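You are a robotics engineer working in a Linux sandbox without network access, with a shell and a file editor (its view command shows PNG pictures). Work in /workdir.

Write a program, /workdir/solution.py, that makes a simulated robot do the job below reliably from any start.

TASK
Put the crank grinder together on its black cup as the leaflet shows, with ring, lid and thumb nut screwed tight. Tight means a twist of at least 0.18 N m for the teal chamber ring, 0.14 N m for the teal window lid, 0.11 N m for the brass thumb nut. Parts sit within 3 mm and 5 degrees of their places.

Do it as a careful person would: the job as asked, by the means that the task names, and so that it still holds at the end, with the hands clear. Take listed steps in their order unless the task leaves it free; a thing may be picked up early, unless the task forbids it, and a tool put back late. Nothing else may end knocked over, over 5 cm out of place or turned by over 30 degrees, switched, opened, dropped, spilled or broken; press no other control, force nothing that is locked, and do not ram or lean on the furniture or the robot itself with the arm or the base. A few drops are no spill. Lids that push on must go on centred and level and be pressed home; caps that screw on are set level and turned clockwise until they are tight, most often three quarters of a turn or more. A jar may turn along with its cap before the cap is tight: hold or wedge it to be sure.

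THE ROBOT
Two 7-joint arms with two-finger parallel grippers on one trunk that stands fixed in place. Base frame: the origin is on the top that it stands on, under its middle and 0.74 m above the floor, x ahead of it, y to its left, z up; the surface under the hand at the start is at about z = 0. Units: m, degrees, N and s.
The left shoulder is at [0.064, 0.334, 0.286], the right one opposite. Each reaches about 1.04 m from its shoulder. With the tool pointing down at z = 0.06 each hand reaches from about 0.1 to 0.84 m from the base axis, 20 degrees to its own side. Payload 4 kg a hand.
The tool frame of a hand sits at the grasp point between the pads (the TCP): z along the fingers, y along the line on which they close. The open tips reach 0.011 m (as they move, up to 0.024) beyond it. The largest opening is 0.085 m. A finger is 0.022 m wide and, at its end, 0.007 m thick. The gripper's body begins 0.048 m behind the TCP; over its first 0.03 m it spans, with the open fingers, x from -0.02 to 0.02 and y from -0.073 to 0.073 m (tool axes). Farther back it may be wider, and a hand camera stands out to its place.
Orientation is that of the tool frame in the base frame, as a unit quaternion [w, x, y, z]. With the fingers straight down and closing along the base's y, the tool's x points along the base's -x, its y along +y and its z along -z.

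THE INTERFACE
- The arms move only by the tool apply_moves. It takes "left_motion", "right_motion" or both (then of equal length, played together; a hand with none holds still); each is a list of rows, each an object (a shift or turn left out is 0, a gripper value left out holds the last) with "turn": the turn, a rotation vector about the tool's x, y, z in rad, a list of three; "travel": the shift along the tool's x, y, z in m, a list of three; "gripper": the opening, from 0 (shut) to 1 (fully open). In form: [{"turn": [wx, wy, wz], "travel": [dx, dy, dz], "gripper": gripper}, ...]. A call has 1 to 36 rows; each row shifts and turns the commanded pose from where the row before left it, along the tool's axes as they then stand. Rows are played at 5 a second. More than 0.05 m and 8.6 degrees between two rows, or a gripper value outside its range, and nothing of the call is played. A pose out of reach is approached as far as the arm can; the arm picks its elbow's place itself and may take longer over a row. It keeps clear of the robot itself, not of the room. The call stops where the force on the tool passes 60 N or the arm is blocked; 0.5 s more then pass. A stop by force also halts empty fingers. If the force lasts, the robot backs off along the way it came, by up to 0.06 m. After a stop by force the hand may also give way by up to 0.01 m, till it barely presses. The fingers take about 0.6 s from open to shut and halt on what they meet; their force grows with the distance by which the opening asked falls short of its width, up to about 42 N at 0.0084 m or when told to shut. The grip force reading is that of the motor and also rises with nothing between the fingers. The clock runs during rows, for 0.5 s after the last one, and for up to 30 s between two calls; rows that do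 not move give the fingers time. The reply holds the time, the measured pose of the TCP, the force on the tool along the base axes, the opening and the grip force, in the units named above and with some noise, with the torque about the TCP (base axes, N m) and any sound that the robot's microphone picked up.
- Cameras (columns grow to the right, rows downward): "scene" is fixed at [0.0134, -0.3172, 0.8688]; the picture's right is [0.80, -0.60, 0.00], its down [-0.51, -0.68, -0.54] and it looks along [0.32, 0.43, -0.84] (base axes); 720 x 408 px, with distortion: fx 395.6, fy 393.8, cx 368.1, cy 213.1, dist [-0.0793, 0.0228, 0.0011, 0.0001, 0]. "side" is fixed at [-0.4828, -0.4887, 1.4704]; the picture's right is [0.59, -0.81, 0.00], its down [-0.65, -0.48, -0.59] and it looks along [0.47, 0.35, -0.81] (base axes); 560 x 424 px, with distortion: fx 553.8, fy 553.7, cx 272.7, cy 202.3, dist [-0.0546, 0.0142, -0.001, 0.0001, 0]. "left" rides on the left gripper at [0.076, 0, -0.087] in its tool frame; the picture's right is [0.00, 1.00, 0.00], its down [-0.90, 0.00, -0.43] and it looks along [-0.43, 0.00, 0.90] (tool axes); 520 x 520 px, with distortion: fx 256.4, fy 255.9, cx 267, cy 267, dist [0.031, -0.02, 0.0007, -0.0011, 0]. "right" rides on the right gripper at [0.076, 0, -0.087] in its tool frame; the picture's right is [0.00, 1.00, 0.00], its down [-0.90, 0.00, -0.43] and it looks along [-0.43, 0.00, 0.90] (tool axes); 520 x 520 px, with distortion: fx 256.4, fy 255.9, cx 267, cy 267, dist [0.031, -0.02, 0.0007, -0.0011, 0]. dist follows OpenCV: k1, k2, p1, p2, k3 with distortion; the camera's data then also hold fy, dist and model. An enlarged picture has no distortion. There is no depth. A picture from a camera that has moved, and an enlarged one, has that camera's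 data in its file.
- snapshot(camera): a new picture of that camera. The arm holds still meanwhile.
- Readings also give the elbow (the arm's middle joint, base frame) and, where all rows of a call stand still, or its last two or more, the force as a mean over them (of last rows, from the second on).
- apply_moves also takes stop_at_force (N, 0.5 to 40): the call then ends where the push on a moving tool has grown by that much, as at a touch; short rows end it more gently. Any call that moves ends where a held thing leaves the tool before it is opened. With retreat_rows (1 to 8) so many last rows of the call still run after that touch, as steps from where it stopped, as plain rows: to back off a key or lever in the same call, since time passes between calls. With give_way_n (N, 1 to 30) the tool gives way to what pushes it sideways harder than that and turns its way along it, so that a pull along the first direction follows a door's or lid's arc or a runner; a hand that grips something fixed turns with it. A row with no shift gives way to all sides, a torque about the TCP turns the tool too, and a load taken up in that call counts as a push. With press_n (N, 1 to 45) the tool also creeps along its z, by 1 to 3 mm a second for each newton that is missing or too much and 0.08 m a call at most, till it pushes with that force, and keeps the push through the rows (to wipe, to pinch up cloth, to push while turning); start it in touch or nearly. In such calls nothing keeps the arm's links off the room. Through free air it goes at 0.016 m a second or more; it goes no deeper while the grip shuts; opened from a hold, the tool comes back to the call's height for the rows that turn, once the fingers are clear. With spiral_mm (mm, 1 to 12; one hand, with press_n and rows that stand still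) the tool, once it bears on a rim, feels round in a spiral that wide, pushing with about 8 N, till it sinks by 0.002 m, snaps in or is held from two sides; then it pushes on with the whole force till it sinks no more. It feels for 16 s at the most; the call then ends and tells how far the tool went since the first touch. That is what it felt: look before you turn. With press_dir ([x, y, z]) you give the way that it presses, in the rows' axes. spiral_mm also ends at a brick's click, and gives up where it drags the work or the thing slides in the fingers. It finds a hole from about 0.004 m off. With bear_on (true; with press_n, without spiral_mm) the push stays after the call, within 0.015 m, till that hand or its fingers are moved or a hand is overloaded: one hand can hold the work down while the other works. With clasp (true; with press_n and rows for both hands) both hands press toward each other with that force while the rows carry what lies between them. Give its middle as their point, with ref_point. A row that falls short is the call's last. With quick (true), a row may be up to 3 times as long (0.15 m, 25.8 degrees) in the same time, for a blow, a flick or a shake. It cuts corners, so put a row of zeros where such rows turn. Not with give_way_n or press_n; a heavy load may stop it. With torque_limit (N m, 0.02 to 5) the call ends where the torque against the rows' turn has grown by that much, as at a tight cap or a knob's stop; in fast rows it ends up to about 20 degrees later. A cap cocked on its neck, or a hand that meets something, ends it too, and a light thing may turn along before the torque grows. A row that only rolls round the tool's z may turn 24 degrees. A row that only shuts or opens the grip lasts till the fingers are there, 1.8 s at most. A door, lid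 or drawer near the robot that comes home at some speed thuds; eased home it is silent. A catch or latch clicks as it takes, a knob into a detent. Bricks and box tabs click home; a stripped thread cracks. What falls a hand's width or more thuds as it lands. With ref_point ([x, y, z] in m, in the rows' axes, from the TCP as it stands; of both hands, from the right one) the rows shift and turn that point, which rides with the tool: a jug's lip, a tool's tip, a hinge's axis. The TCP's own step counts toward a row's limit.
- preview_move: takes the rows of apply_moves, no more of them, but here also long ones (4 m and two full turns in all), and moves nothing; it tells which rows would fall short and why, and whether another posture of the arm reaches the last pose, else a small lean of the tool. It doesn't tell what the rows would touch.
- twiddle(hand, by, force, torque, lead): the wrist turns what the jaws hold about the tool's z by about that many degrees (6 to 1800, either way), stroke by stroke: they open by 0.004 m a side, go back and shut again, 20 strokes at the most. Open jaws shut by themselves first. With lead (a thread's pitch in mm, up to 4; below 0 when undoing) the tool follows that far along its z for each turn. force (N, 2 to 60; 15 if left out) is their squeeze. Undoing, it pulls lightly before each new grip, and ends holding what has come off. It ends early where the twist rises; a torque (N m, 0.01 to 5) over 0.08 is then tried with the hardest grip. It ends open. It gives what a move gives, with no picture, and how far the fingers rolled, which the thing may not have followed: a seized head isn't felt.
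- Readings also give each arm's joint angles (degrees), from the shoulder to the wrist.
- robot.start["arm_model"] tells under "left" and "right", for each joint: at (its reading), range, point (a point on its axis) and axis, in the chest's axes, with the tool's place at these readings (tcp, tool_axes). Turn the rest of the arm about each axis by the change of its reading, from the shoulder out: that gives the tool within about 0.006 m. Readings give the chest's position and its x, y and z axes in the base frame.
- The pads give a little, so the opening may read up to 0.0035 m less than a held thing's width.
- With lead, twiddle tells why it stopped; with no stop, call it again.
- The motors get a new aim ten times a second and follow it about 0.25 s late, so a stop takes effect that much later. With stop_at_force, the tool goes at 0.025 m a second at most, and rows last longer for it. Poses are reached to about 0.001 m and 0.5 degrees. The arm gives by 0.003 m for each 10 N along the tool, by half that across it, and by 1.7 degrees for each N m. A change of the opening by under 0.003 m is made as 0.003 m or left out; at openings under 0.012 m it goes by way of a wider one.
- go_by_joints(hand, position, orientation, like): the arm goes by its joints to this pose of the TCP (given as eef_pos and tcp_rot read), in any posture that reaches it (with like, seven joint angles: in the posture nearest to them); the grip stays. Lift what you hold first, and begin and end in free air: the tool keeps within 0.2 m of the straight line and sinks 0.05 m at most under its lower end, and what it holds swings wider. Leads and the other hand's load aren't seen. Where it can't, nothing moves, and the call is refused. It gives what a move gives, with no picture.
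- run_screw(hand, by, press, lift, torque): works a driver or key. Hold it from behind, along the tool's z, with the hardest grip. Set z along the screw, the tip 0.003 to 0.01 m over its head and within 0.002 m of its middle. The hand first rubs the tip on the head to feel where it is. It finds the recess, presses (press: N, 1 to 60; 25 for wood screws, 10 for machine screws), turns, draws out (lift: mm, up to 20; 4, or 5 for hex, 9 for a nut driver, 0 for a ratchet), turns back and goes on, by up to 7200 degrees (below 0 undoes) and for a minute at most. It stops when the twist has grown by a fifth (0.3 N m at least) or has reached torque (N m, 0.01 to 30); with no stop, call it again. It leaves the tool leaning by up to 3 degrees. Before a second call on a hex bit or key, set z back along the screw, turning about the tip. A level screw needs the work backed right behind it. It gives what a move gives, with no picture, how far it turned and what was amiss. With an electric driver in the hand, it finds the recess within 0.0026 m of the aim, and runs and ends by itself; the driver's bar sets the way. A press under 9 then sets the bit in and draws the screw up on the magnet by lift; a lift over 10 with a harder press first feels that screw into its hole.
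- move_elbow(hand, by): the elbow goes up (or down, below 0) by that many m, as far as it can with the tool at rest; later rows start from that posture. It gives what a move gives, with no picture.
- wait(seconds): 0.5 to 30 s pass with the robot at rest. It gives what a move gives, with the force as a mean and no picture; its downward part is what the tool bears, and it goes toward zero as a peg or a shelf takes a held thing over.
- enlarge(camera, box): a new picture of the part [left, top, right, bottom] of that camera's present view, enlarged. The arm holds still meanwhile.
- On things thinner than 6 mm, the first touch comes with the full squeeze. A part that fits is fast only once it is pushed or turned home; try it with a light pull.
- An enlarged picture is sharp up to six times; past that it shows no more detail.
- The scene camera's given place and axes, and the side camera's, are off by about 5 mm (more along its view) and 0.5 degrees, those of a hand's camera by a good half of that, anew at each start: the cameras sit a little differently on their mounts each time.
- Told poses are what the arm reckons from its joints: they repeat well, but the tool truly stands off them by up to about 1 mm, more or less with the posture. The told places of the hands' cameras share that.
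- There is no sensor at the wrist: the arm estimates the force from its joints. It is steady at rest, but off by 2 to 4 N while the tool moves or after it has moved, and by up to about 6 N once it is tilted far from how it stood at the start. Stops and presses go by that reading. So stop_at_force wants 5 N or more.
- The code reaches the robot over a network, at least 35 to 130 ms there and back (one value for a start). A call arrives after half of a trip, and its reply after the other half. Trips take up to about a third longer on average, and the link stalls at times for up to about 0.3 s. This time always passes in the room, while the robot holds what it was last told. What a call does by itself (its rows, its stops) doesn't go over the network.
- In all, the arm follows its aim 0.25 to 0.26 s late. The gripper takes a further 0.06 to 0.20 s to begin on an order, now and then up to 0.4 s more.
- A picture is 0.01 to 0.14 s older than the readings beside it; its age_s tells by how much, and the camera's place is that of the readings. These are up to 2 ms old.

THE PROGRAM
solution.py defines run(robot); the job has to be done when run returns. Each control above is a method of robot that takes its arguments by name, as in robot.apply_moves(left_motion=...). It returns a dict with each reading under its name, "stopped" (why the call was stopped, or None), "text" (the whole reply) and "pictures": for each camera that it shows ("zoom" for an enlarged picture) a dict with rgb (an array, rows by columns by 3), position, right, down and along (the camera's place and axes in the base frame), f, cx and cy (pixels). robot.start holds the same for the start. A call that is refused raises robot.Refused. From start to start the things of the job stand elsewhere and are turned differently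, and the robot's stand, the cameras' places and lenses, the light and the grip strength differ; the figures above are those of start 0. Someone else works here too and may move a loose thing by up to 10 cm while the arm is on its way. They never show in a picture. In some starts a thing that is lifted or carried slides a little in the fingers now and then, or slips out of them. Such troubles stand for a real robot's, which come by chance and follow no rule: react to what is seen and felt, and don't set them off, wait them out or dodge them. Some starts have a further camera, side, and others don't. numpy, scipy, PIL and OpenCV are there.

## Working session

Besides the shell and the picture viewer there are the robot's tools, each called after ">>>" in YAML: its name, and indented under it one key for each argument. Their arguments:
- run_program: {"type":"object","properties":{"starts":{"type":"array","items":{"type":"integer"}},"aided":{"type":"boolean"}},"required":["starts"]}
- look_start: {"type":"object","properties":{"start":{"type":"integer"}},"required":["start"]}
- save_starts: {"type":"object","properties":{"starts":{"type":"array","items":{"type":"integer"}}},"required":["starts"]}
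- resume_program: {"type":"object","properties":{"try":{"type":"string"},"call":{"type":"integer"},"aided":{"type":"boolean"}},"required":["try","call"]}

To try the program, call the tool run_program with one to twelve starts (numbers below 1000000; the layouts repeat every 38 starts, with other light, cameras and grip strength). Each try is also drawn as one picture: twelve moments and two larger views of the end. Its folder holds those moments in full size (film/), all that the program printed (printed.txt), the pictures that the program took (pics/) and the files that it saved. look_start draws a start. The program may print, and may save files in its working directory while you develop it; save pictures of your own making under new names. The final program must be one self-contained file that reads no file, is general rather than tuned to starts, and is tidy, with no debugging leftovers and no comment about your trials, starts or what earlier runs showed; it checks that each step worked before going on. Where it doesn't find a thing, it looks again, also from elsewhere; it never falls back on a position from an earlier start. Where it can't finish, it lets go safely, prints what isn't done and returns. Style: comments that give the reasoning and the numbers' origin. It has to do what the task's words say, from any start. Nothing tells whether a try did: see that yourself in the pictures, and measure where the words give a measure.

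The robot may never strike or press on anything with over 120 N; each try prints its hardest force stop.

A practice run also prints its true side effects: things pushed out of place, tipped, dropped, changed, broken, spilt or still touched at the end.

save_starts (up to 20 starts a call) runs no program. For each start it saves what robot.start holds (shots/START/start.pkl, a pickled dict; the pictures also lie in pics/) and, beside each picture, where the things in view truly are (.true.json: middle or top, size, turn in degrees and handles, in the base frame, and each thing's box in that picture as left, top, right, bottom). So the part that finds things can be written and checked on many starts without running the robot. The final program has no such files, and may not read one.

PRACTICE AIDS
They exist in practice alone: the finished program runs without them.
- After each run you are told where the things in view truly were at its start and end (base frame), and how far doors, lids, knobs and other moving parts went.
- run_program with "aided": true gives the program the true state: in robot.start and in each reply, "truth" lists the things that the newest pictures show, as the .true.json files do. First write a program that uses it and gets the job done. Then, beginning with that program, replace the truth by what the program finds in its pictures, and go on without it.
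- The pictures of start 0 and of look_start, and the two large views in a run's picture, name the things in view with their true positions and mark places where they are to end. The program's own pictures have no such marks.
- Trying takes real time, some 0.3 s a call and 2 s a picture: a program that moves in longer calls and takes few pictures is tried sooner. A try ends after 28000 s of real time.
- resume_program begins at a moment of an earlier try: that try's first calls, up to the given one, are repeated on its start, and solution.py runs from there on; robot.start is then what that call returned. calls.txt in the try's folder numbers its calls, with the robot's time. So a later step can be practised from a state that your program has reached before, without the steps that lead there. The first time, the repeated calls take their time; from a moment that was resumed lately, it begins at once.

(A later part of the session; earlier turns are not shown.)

View /tmp/m.png

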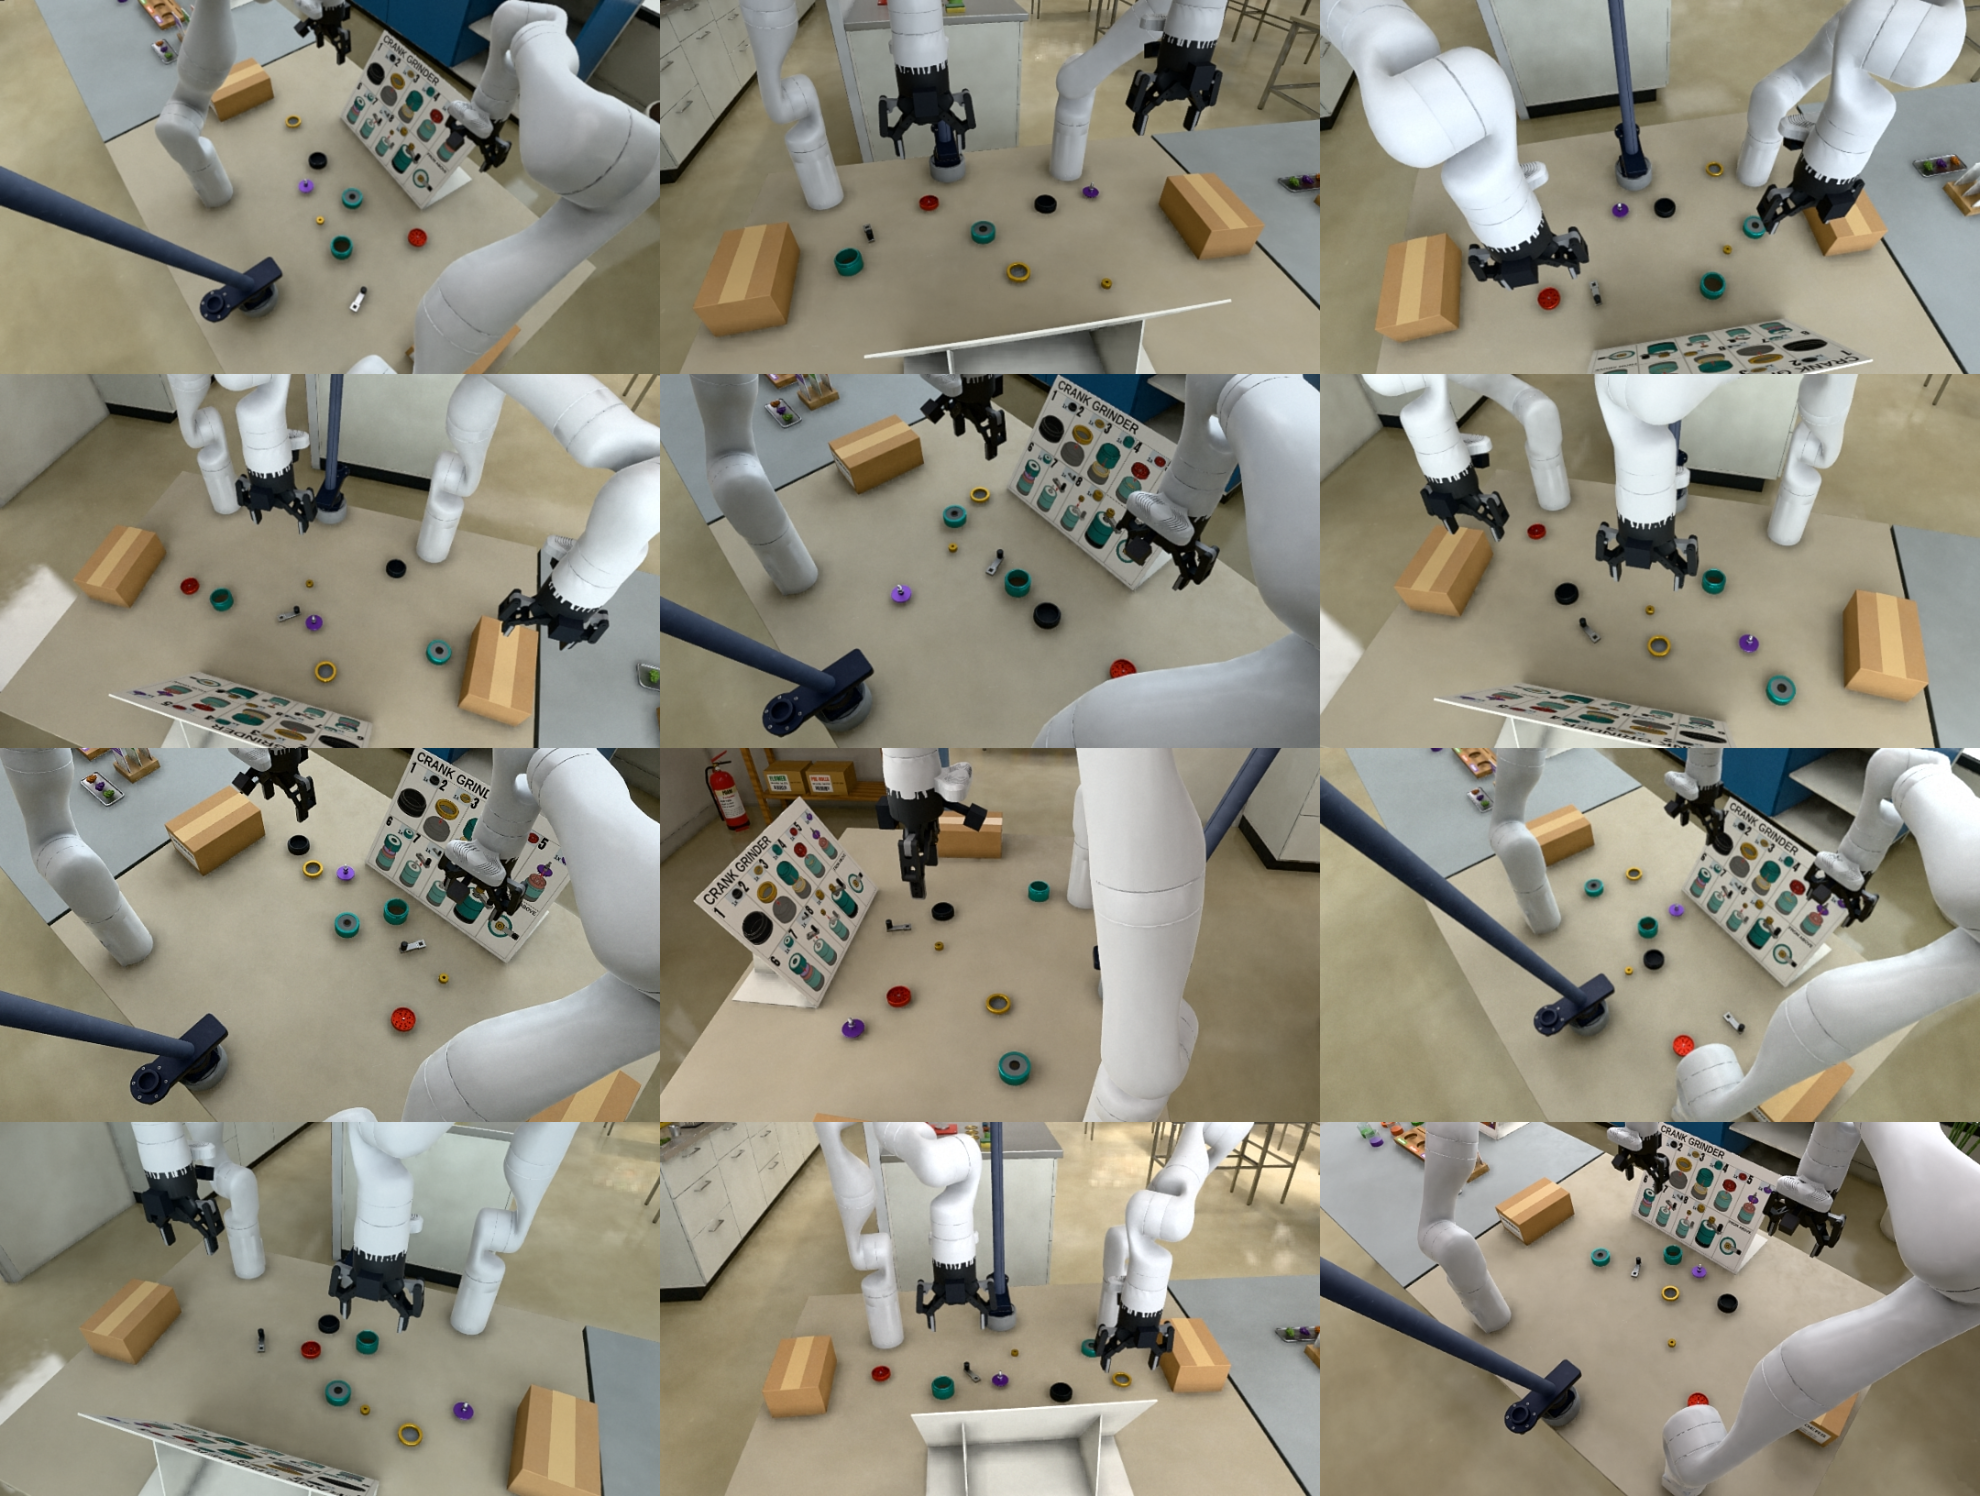

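```bash
cd /workdir; python3 -c "
import cv2,numpy as np
L=[13,27,28,29,2,34,37,23,10]
ims=[cv2.imread(f'shots/{s}/pics/000_scene.png') for s in L]
ims=[cv2.resize(i,(660,374)) for i in ims]
cv2.imwrite('/tmp/m.png',np.vstack([np.hstack(ims[i*3:i*3+3]) for i in range(3)]))
ims=[cv2.imread(f'shots/{s}/pics/000_side.png') for s in L]
cv2.imwrite('/tmp/m2.png',np.vstack([np.hstack(ims[i*3:i*3+3]) for i in range(3)]))
"
```

```text
(no output)
```

View /tmp/m.png

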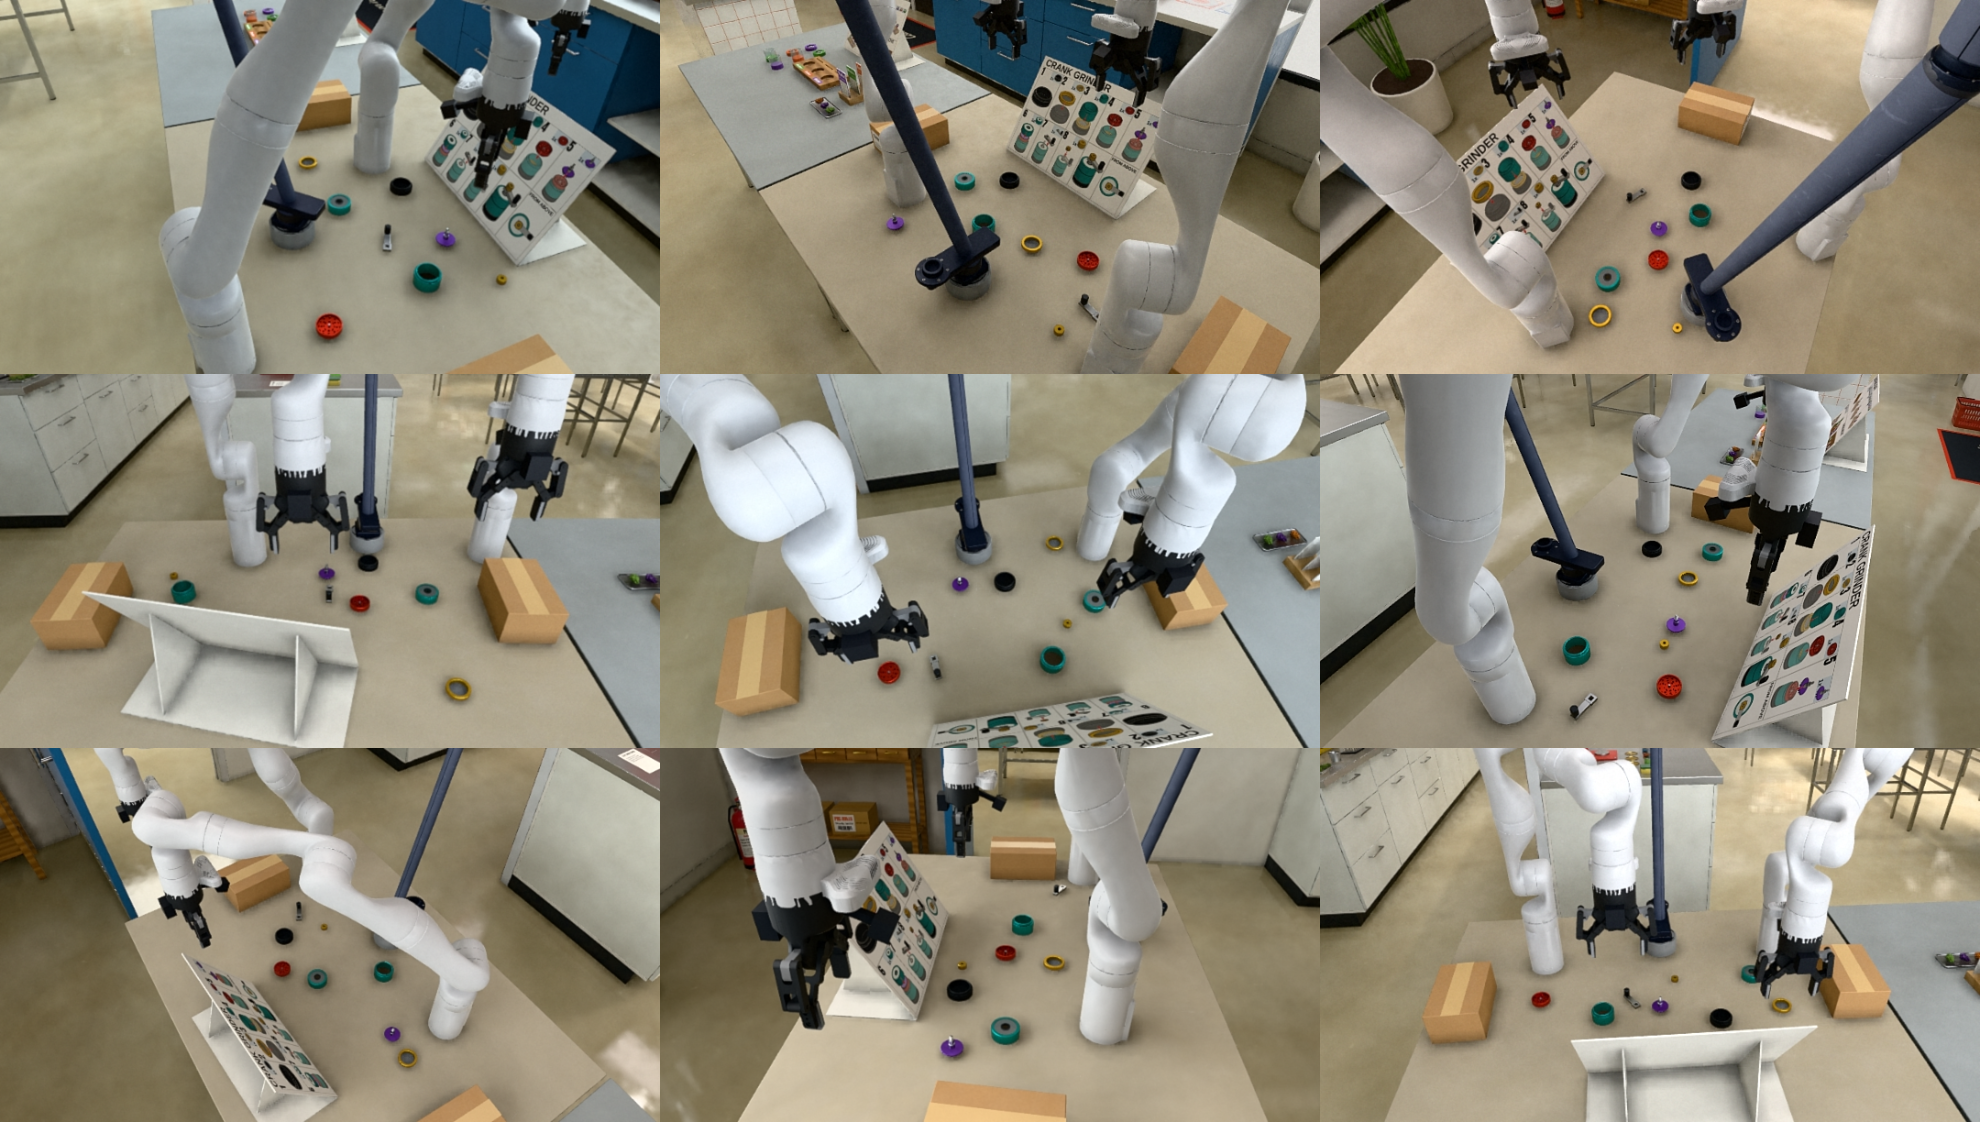

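View /tmp/m2.png

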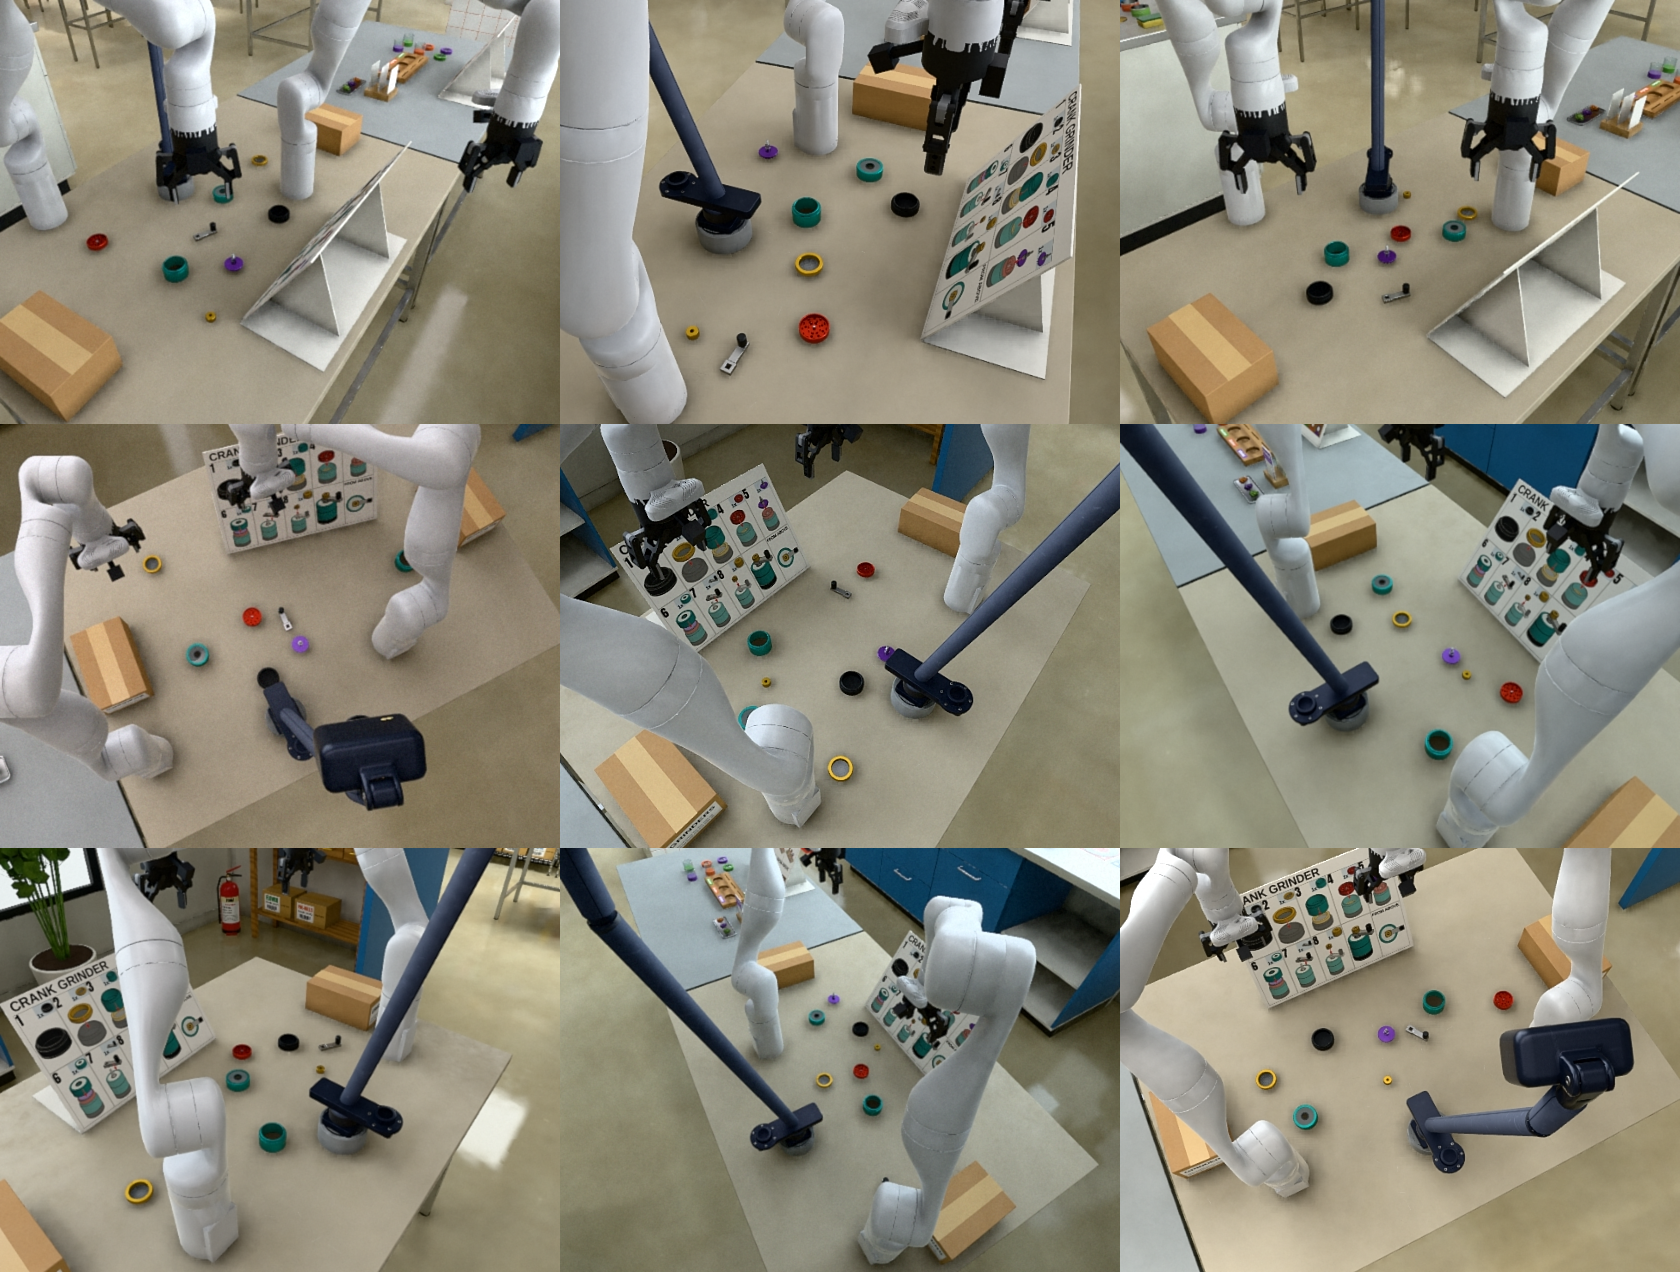

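```bash
mkdir -p /workdir/dev && cd /workdir && cat > dev/lib0.py <<'EOF'
import numpy as np, cv2, pickle, time
from scipy.spatial.transform import Rotation as Rot
np.set_printoptions(precision=4, suppress=True, linewidth=160)
def q2R(q): return Rot.from_quat([q[1],q[2],q[3],q[0]]).as_matrix()
def R2q(R):
    q=Rot.from_matrix(R).as_quat(); return [float(q[3]),float(q[0]),float(q[1]),float(q[2])]
def Rz(d): return Rot.from_euler('z',d,degrees=True).as_matrix()
def Ry(d): return Rot.from_euler('y',d,degrees=True).as_matrix()
def Rx(d): return Rot.from_euler('x',d,degrees=True).as_matrix()
DOWN=np.diag([-1.,1,-1])
CAMP=np.array([0.076,0,-0.087]); CAMA=np.array([-0.431,0,0.9024])
class Bot:
    def __init__(s,robot):
        s.r=robot; s.last=robot.start; s.n=0
    def pose(s,h): return np.array(s.last[h+'_eef_pos']), q2R(s.last[h+'_tcp_rot'])
    def upd(s,o,tag=''):
        for k,v in o.items():
            if k!='pictures' and k!='truth': s.last[k]=v
        if 'truth' in o: s.truth=o['truth']
        return o
    def rows(s,h,p,R,g=None,step=0.045,ang=8.0,frm=None,n=None):
        p0,R0=frm or s.pose(h); p=np.asarray(p,float)
        rv=Rot.from_matrix(R0.T@R).as_rotvec()
        n=n or max(1,int(np.ceil(np.linalg.norm(p-p0)/step)),int(np.ceil(np.degrees(np.linalg.norm(rv))/ang)))
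        out=[];Rc=R0
        for i in range(n):
            row={'travel':(Rc.T@(p-p0)/n).tolist(),'turn':(rv/n).tolist()}
            if g is not None: row['gripper']=g
            out.append(row); Rc=Rc@Rot.from_rotvec(rv/n).as_matrix()
        return out
    def play(s,h,rows,**kw):
        for i in range(0,len(rows),36):
            o=s.upd(s.r.apply_moves(**{h+'_motion':rows[i:i+36]},**kw))
            if o['stopped']: print('STOP',o['stopped']); break
        return o
    def go(s,h,p,R,g=None,step=0.045,ang=8.0,**kw):
        o=s.play(h,s.rows(h,p,R,g,step,ang),**kw)
        pp,RR=s.pose(h)
        print(f"go {h} t={o['time_s']} err {(pp-p)*1000} rot {np.degrees(Rot.from_matrix(RR@R.T).as_rotvec())} F {o[h+'_wrist_force']} q {o[h+'_joint angles']}")
        return o
    def save(s,pic,name):
        cv2.imwrite(name+'.png',pic['rgb'][:,:,::-1]); pickle.dump(pic,open(name+'.pkl','wb'))
def project(pic,P):
    P=np.atleast_2d(P)-pic['position']
    x=P@pic['right']/(P@pic['along']); y=P@pic['down']/(P@pic['along'])
    if pic.get('dist') is not None:
        k1,k2,p1,p2,k3=pic['dist']; r2=x*x+y*y; c=1+k1*r2+k2*r2*r2+k3*r2**3
        x,y=x*c+2*p1*x*y+p2*(r2+2*x*x), y*c+p1*(r2+2*y*y)+2*p2*x*y
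    return np.stack([pic['f']*x+pic['cx'],pic.get('fy',pic['f'])*y+pic['cy']],1)
def thing(T,n): return [t for t in T if n in t['name']][0]
EOF
cat > dev/e1.py <<'EOF'
def run(robot):
    b=Bot(robot)
    print(robot.start.keys())
    T=robot.start['truth']; print(T)
    T=T['things'] if isinstance(T,dict) else T
    o=b.go('right',[0.40,-0.25,0.30],DOWN); print(o['text']); print(o.keys(), o['pictures'].keys())
    R=Ry(-25)@DOWN
    o=b.go('left',[0.36,0.30,0.33],DOWN)
    o=b.go('left',[0.42,0.135,0.27],R)
    o=robot.snapshot(camera='left'); print(o['text']); b.save(o['pictures']['left'],'leaf')
    p=o['pictures']['left']
    for i,bx in enumerate([[60,20,460,320],[60,20,270,180],[250,20,460,180],[60,160,270,320],[250,160,460,320]]):
        o=robot.enlarge(camera='left',box=bx); b.save(o['pictures']['zoom'],f'leaf{i}')
        print({k:(v if k!='rgb' else v.shape) for k,v in o['pictures']['zoom'].items()})
    print(o['text'])
    b.go('left',[0.36,0.135,0.25],DOWN)
    for h,names in (('left',['cup','screen','rotor','lid','nut']),('right',['ring','plate','crank'])):
        for n in names:
            t=thing(T,n); c=np.array(t['centre'])
            for j,(tilt,d) in enumerate(((0,0.16),(-25,0.17),(25.5,0.19))):
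                if j==2 and c[0]>0.39: R=Rz(90 if h=='right' else -90)@Ry(tilt)@DOWN
                else: R=Ry(tilt)@DOWN
                # look at the part through the upper half of the picture
                dirn=R@np.array([-0.30,0,0.954])
                pos=c-dirn*d-R@CAMP
                b.go(h,pos,R)
                o=robot.snapshot(camera=h); p=o['pictures'][h]
                u=project(p,c)[0]; w=256*0.04/d
                o=robot.enlarge(camera=h,box=[int(u[0]-w),int(u[1]-w),int(u[0]+w),int(u[1]+w)]); b.save(o['pictures']['zoom'],f'{n}{j}')
            pp,_=b.pose(h); b.go(h,[pp[0],pp[1],0.14],DOWN)
        b.go(h,[0.33,0.4 if h=='left' else -0.3,0.3],DOWN)
EOF
cat dev/lib0.py dev/e1.py > solution.py
```

```text
(no output)
```

>>> run_program:
  starts: [0]
  aided: true

```text
start 0: the program ran to its end; ended at 76 s after 92 calls; force stops 0; side effects: none; picture: runs/003_start0/film.png
truly, at the start (base frame, m): black catch cup middle [0.354, 0.243, 0.011], turned -9.0 degrees; gold sifting screen middle [0.383, 0.421, 0.006], turned -52.0 degrees; red toothed plate middle [0.413, -0.121, 0.008], turned -172.0 degrees; purple rotor middle [0.274, 0.189, 0.021], turned 47.0 degrees; grinder crank middle [0.19, -0.154, 0.015], turned 22.0 degrees; teal chamber ring middle [0.238, -0.024, 0.017], turned 103.0 degrees; teal window lid middle [0.352, 0.076, 0.011], turned -58.0 degrees; brass thumb nut middle [0.242, 0.075, 0.006], turned -39.0 degrees; leaflet middle [0.596, 0.135, 0.133], turned -95.0 degrees; stock carton middle [0.3, 0.63, 0.045], turned -93.0 degrees; stock carton middle [0.3, -0.37, 0.045], turned -87.0 degrees
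truly, at the end (base frame, m): black catch cup middle [0.354, 0.243, 0.011], turned -9.0 degrees; gold sifting screen middle [0.383, 0.421, 0.006], turned -52.0 degrees; red toothed plate middle [0.413, -0.121, 0.008], turned -172.0 degrees; purple rotor middle [0.274, 0.189, 0.021], turned 47.0 degrees; grinder crank middle [0.19, -0.154, 0.015], turned 22.0 degrees; teal chamber ring middle [0.238, -0.024, 0.017], turned 103.0 degrees; teal window lid middle [0.352, 0.076, 0.011], turned -58.0 degrees; brass thumb nut middle [0.242, 0.075, 0.006], turned -39.0 degrees; stock carton middle [0.3, -0.37, 0.045], turned -87.0 degrees; stock carton middle [0.3, 0.63, 0.045], turned -93.0 degrees; leaflet middle [0.596, 0.135, 0.133], turned -95.0 degrees
.3, -49.6, 68.8, -169.2]
go left t=37.2 err [0.3  1.   0.06] rot [ 0.     -0.1146 -0.1146] F [1.8, -0.3, 0.9] q [98.5, 46.8, 73.9, 128.4, -59.7, 54.2, -166.4]
go left t=38.4 err [23.9147  0.2    -8.3017] rot [ 0.1371 15.7105 -0.0873] F [0.8, 0.9, -0.4] q [110.7, 45.3, 76.9, 134.5, -62.6, 43.4, -170.3]
go left t=40.2 err [-0.9291  0.      0.002 ] rot [-0.0253 -0.2063 -0.1117] F [-0.7, 0.9, -0.1] q [71.0, 52.4, 60.5, 106.1, -49.1, 81.7, -167.9]
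go left t=41.9 err [-0.1  0.2  0.4] rot [-0.3438  0.2292  0.1146] F [0.2, 0.9, -0.6] q [100.7, 46.8, 88.5, 120.6, -51.9, 68.9, -168.2]
go left t=45.1 err [ 0.7 -2.1  0.5] rot [ 0.2292 -0.3438  0.    ] F [-0.3, 0.4, -1.2] q [85.8, 14.8, 118.7, 112.3, -13.4, 74.9, -142.8]
go right t=48.1 err [-0.2  -0.5   1.06] rot [ 0.     -0.1146  0.    ] F [1.4, -1.0, -2.5] q [32.7, 32.4, -32.0, 118.3, 28.4, 36.9, 96.0]
go right t=50.6 err [ 0.2147 -0.2    -0.5017] rot [-0.1366  0.1785  0.087 ] F [-0.2, -0.9, 0.2] q [86.1, 25.9, 4.7, 130.7, 50.5, 29.8, 52.4]
go right t=53.8 err [ 0.1709 -0.1     0.502 ] rot [ 0.3101  0.0425 -0.1877] F [0.6, -2.1, -2.0] q [14.0, 48.0, -41.8, 97.5, 11.7, 61.2, 123.2]
go right t=55.4 err [-0.9 -0.4 -0.2] rot [ 0.     -0.1146  0.    ] F [-0.7, -1.4, -2.7] q [25.6, 28.0, -36.8, 111.5, 22.6, 47.6, 105.3]
go right t=57.8 err [0.1  1.6  0.16] rot [0. 0. 0.] F [0.0, -0.8, -1.5] q [8.0, 39.4, -31.1, 106.1, 29.0, 42.5, 124.8]
go right t=60.5 err [ 0.5147 -0.4    -0.9017] rot [-0.1366  0.1785  0.087 ] F [-0.1, -0.2, -1.2] q [63.6, 28.1, 25.7, 133.3, 62.8, 5.4, 75.6]
go right t=64.2 err [ 0.7    -1.0291 -0.098 ] rot [-0.0762  0.2192 -0.1327] F [1.0, -2.4, -2.2] q [15.4, 69.8, -72.5, 85.1, 65.4, 101.0, 175.5]
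go right t=67.5 err [0.  0.1 0.2] rot [-0.2292 -0.3438  0.    ] F [1.5, 0.5, -1.7] q [-3.3, 51.4, -72.3, 100.2, 52.7, 70.0, 96.1]
go right t=69.2 err [-0.5  -0.4   0.06] rot [0.2292 0.     0.2292] F [-0.2, -0.1, -0.2] q [-2.4, 40.4, -72.7, 140.9, 62.0, 44.4, 61.6]
go right t=70.5 err [27.5147  0.8    -9.2017] rot [-0.1372 18.9262  0.0874] F [1.4, -2.0, -0.6] q [6.7, 34.2, -69.3, 144.7, 66.6, 41.6, 49.4]
go right t=72.2 err [ 0.0709  0.5    -0.498 ] rot [ 0.4469 -0.2063 -0.1011] F [0.8, -1.6, -1.7] q [-17.1, 63.5, -79.5, 119.4, 43.4, 67.8, 94.1]
go right t=73.8 err [ 0.  -1.3  0.3] rot [-0.2292  0.1146 -0.1146] F [0.8, -1.0, -1.7] q [-16.2, 40.2, -88.1, 132.1, 49.3, 58.3, 77.1]
go right t=75.7 err [ 0.6  0.1 -0.2] rot [0.     0.1146 0.    ] F [0.3, -0.3, -2.3] q [-55.7, 47.7, -118.7, 110.1, 40.6, 95.9, 111.6]
```

```bash
cd /workdir/runs/003_start0; ls . pics | head -120; head -c 7000 printed.txt; head -20 calls.txt
```

```text
.:
calls.txt
crank0.pkl
crank0.png
crank1.pkl
crank1.png
crank2.pkl
crank2.png
cup0.pkl
cup0.png
cup1.pkl
cup1.png
cup2.pkl
cup2.png
film
film.png
leaf.pkl
leaf.png
leaf0.pkl
leaf0.png
leaf1.pkl
leaf1.png
leaf2.pkl
leaf2.png
leaf3.pkl
leaf3.png
leaf4.pkl
leaf4.png
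lid0.pkl
lid0.png
lid1.pkl
lid1.png
lid2.pkl
lid2.png
nut0.pkl
nut0.png
nut1.pkl
nut1.png
nut2.pkl
nut2.png
pics
plate0.pkl
plate0.png
plate1.pkl
plate1.png
plate2.pkl
plate2.png
printed.txt
ring0.pkl
ring0.png
ring1.pkl
ring1.png
ring2.pkl
ring2.png
rotor0.pkl
rotor0.png
rotor1.pkl
rotor1.png
rotor2.pkl
rotor2.png
screen0.pkl
screen0.png
screen1.pkl
screen1.png
screen2.pkl
screen2.png
solution.py

pics:
000_left.json
000_left.png
000_right.json
000_right.png
000_scene.json
000_scene.png
000_side.json
000_side.png
004_left.json
004_left.png
005_zoom.json
005_zoom.png
006_zoom.json
006_zoom.png
008_zoom.json
008_zoom.png
009_zoom.json
009_zoom.png
010_zoom.json
010_zoom.png
013_left.json
013_left.png
014_zoom.json
014_zoom.png
017_left.json
017_left.png
018_zoom.json
018_zoom.png
020_left.json
020_left.png
021_zoom.json
021_zoom.png
025_left.json
025_left.png
026_zoom.json
026_zoom.png
028_left.json
028_left.png
029_zoom.json
029_zoom.png
031_left.json
031_left.png
032_zoom.json
032_zoom.png
036_left.json
036_left.png
037_zoom.json
037_zoom.png
039_left.json
039_left.png
040_zoom.json
dict_keys(['stopped', 'text', 'time_s', 'left_eef_pos', 'left_tcp_rot', 'left_wrist_force', 'left_torque', 'left_finger_gap', 'left_grip_force', 'left_joint angles', 'left_elbow', 'right_eef_pos', 'right_tcp_rot', 'right_wrist_force', 'right_torque', 'right_finger_gap', 'right_grip_force', 'right_joint angles', 'right_elbow', 'chest position', 'chest axes', 'truth', 'pictures', 'arm_model'])
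[{'name': 'black catch cup', 'centre': [0.354, 0.243, 0.011], 'size': [0.056, 0.056, 0.021], 'yaw': -9.0, 'tilt': 0, 'foot_top_z': [0.0, 0.021]}, {'name': 'gold sifting screen', 'centre': [0.383, 0.421, 0.006], 'size': [0.049, 0.049, 0.012], 'yaw': -52.0, 'tilt': 0, 'foot_top_z': [0.0, 0.012]}, {'name': 'red toothed plate', 'centre': [0.413, -0.121, 0.008], 'size': [0.049, 0.049, 0.016], 'yaw': -172.0, 'tilt': 0, 'foot_top_z': [0.0, 0.016]}, {'name': 'purple rotor', 'centre': [0.274, 0.189, 0.021], 'size': [0.043, 0.043, 0.041], 'yaw': 47.0, 'tilt': 0, 'foot_top_z': [0.0, 0.041]}, {'name': 'grinder crank', 'centre': [0.19, -0.154, 0.015], 'size': [0.059, 0.018, 0.03], 'yaw': 22.0, 'tilt': 0, 'foot_top_z': [0.0, 0.03]}, {'name': 'teal chamber ring', 'centre': [0.238, -0.024, 0.017], 'size': [0.056, 0.056, 0.033], 'yaw': 103.0, 'tilt': 0, 'foot_top_z': [0.0, 0.033]}, {'name': 'teal window lid', 'centre': [0.352, 0.076, 0.011], 'size': [0.056, 0.056, 0.022], 'yaw': -58.0, 'tilt': 0, 'foot_top_z': [0.0, 0.023]}, {'name': 'brass thumb nut', 'centre': [0.242, 0.075, 0.006], 'size': [0.02, 0.02, 0.012], 'yaw': -39.0, 'tilt': 0, 'foot_top_z': [0.0, 0.012]}, {'name': 'leaflet', 'centre': [0.596, 0.135, 0.133], 'size': [0.42, 0.193, 0.265], 'yaw': -95.0, 'tilt': 0, 'foot_top_z': [0.0, 0.265]}, {'name': 'stock carton', 'centre': [0.3, 0.63, 0.045], 'size': [0.13, 0.2, 0.09], 'yaw': -93.0, 'tilt': 0, 'foot_top_z': [0.0, 0.09]}, {'name': 'stock carton', 'centre': [0.3, -0.37, 0.045], 'size': [0.13, 0.2, 0.09], 'yaw': -87.0, 'tilt': 0, 'foot_top_z': [0.0, 0.09]}]
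go right t=1.6 err [-0.6  0.8  0.2] rot [ 0.1146 -0.3438  0.    ] F [0.4, -0.9, -0.3] q [-19.1, 9.0, -37.3, 100.1, 5.7, 72.4, 160.5]
time_s: 1.6
left_eef_pos: [0.4894, 0.3542, 0.2643]
left_tcp_rot: [0.0, 0.0, 1.0, 0.0]
left_wrist_force: [-0.1, 0.0, 0.2]
left_torque: [-0.04, -0.04, 0.03]
left_finger_gap: 0.0852
left_grip_force: 0.0
left_joint angles: [43.2, 32.7, 75.0, 93.4, -32.1, 79.1, -144.1]
left_elbow: [0.236, 0.178, 0.6371]
right_eef_pos: [0.3994, -0.2492, 0.3002]
right_tcp_rot: [0.003, 0.0, 1.0, 0.001]
right_wrist_force: [0.4, -0.9, -0.3]
right_torque: [0.23, 0.03, -0.35]
right_finger_gap: 0.0852
right_grip_force: 0.0
right_joint angles: [-19.1, 9.0, -37.3, 100.1, 5.7, 72.4, 160.5]
right_elbow: [0.1159, -0.3572, 0.7021]
right joints allow a turn about the tool's z of: [340.0, -80.0]
chest position: [-0.0, -0.0, 0.2858]
chest axes: [[1.0, 0.0, 0.0], [0.0, 1.0, 0.0], [0.0, 0.0, 1.0]]
dict_keys(['stopped', 'text', 'time_s', 'left_eef_pos', 'left_tcp_rot', 'left_wrist_force', 'left_torque', 'left_finger_gap', 'left_grip_force', 'left_joint angles', 'left_elbow', 'right_eef_pos', 'right_tcp_rot', 'right_wrist_force', 'right_torque', 'right_finger_gap', 'right_grip_force', 'right_joint angles', 'right_elbow', "right joints allow a turn about the tool's z of", 'chest position', 'chest axes', 'truth', 'pictures']) dict_keys([])
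go left t=3.1 err [ 0.  -0.1  0.1] rot [ 0.     -0.3438  0.    ] F [1.3, 0.9, -0.1] q [92.7, 18.7, 111.4, 104.9, -17.6, 82.3, -157.9]
go left t=4.8 err [-0.6 -0.2 -0.4] rot [-0.0248  0.5143  0.1119] F [-0.1, 1.8, -0.6] q [106.8, 42.1, 111.1, 117.1, -46.8, 59.5, -161.2]
taken
{'position': array([0.314 , 0.1346, 0.3153]), 'right': array([-0.0026,  1.    , -0.0005]), 'down': array([0.6395, 0.002 , 0.7687]), 'along': array([ 0.7687,  0.0016, -0.6395]), 'f': 332.9, 'cx': 268.3, 'cy': 362.4, 'age_s': 0.049, 'rgb': (520, 520, 3)}
{'position': array([0.3139, 0.1346, 0.3153]), 'right': array([-0.0024,  1.    , -0.0007]), 'down': array([0.6395, 0.002 , 0.7688]), 'along': array([ 0.7688,  0.0015, -0.6395]), 'f': 635.2, 'cx': 512.0, 'cy': 673.8, 'age_s': 0.026, 'rgb': (520, 520, 3)}
{'position': array([0.3139, 0.1347, 0.3153]), 'right': array([-0.0024,  1.    , -0.0008]), 'down': array([0.6396, 0.0022, 0.7687]), 'along': array([ 0.7687,  0.0013, -0.6396]), 'f': 632.9, 'cx': 41.5, 'cy': 672.9, 'age_s': 0.024, 'rgb': (520, 520, 3)}
{'position': array([0.3139, 0.1347, 0.3153]), 'right': array([-0.0024,  1.    , -0.001 ]), 'down': array([0.6397, 0.0023, 0.7686]), 'along': array([ 0.7686,  0.0012, -0.6397]), 'f': 643.7, 'cx': 512.4, 'cy': 327.5, 'age_s': 0.034, 'rgb': (520, 520, 3)}
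{'position': array([0.3139, 0.1347, 0.3153]), 'right': array([-0.0024,  1.    , -0.0011]), 'down': array([0.6398, 0.0024, 0.7685]), 'along': array([ 0.7685,  0.0011, -0.6398]), 'f': 640.0, 'cx': 42.3, 'cy': 327.0, 'age_s': 0.021, 'rgb': (520, 520, 3)}
2.50 times; it has an f, cx and cy of its own
go left t=7.0 err [ 0.   0.4 -0.3] rot [ 0.1146 -0.2292 -0.1146] F [0.4, 0.7, -1.6] q [92.9, 40.5, 100.4, 107.8, -40.0, 82.8, -163.5]
go left t=8.7 err [-0.9   0.1  -0.54] rot [-0.1146  0.      0.    ] F [-0.9, 0.7, 0.2] q [64.0, 48.1, 76.3, 127.7, -59.9, 56.9, -130.7]
go left t=10.2 err [14.3147 -0.5    -4.7017] rot [-0.112   9.4851 -0.0248] F [-0.2, 0.5, -2.8] q [75.8, 40.7, 81.2, 144.9, -81.1, 39.8, -111.8]
go left t=12.3 err [-0.3291  0.1     0.102 ] rot [ 0.6453  0.1542 -0.2635] F [-1.0, 2.0, 0.6] q [47.4, 59.7, 67.8, 97.1, -44.2, 87.8, -145.8]
go left t=13.9 err [-0.5  0.7  0. ] rot [-0.8021 -0.1146  0.3438] F [1.1, 1.7, -1.1] q [65.4, 43.8, 83.1, 118.6, -49.8, 65.7, -139.1]
go left t=15.7 err [0.9  0.2  0.76] rot [ 0.3438 -0.1146  0.1146] F [0.2, 0.4, -0.5] q [31.1, 47.7, 70.7, 122.3, -57.9, 55.2, -106.6]
go left t=17.5 err [ 8.0147  0.5    -2.4017] rot [ 0.2111  5.548  -0.4227] F [1.1, 0.9, 0.3] q [19.0, 29.7, 56.9, 144.7, -92.3, 34.2, -62.3]
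go left t=20.0 err [0.0709 1.     1.102 ] rot [0.1371 0.0425 0.0865] F [1.1, 1.9, -0.5] q [22.9, 59.3, 62.6, 90.9, -36.3, 82.5, -132.5]
go left t=21.7 err [-0.2 -0.4 -0.2] rot [-0.2292 -0.573   0.    ] F [0.4, 1.3, -2.6] q [32.2, 38.6, 70.3, 113.4, -43.4, 59.6, -121.5]
go left t=23.8 err [-0.2  -0.5   0.26] rot [0.     0.1146 0.1146] F [0.6, 2.3, -0.3] q [81.7, 38.1, 74.9, 136.0, -54.0, 47.5, -147.6]
go left t=25.1 err [23.6147 -0.7    -8.1017] rot [-0.2493 15.8247  0.0625] F [0.8, 1.0, -1.2] q [93.5, 33.3, 79.1, 144.8, -61.8, 34.3, -145.0]
go left t=26.9 err [-0.3291 -0.1     0.302 ] rot [ 0.31    0.1542 -0.1876] F [-0.3, 1.1, -1.2] q [58.4, 50.1, 63.4, 109.7, -41.2, 79.9, -154.0]
go left t=28.5 err [-0.4  0.2 -0.4] rot [-0.2292 -0.2292  0.1146] F [0.5, 1.8, -0.8] q [84.5, 33.5, 82.0, 128.0, -42.2, 54.9, -156.7]
go left t=30.0 err [ 0.6   0.3  -0.24] rot [ 0.     -0.1146  0.1146] F [0.1, 1.5, -0.1] q [80.2, 49.1, 67.2, 113.5, -55.2, 57.9, -165.7]
go left t=31.7 err [-0.1853  0.4     0.8983] rot [0.0871 0.0419 0.1367] F [1.7, 0.2, -1.2] q [108.0, 46.1, 74.1, 134.7, -72.6, 26.7, -161.9]
go left t=33.9 err [-0.4291 1 1.6 s apply_moves
2 3.1 s apply_moves
3 4.8 s apply_moves
4 4.9 s snapshot
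5 5.0 s enlarge
6 5.1 s enlarge
7 5.2 s enlarge
8 5.3 s enlarge
9 5.5 s enlarge
10 7.0 s apply_moves
11 8.7 s apply_moves
12 8.8 s snapshot
13 8.9 s enlarge
14 10.2 s apply_moves
15 10.3 s snapshot
16 10.4 s enlarge
17 12.3 s apply_moves
18 12.4 s snapshot
19 12.5 s enlarge
20 13.9 s apply_moves
```

```bash
cd /workdir/runs/003_start0; python3 -c "
import cv2,numpy as np
def pad(i,h=520,w=520):
    o=np.zeros((h,w,3),np.uint8); o[:i.shape[0],:i.shape[1]]=i[:h,:w]; return o
ims=[cv2.rotate(cv2.imread(f'leaf{s}.png'),cv2.ROTATE_180) for s in ['',0,4,3,2,1]]
cv2.imwrite('/tmp/m.png',np.vstack([np.hstack([pad(ims[i]) for i in (0,2,3)]),np.hstack([pad(ims[i]) for i in (1,4,5)])]))
for k,N in enumerate((['cup','screen','ring','plate'],['rotor','lid','crank','nut'])):
    cv2.imwrite(f'/tmp/p{k}.png',np.vstack([np.hstack([pad(cv2.rotate(cv2.imread(f'{n}{j}.png'),cv2.ROTATE_180)) for n in N]) for j in range(3)]))
"
```

```text
(no output)
```

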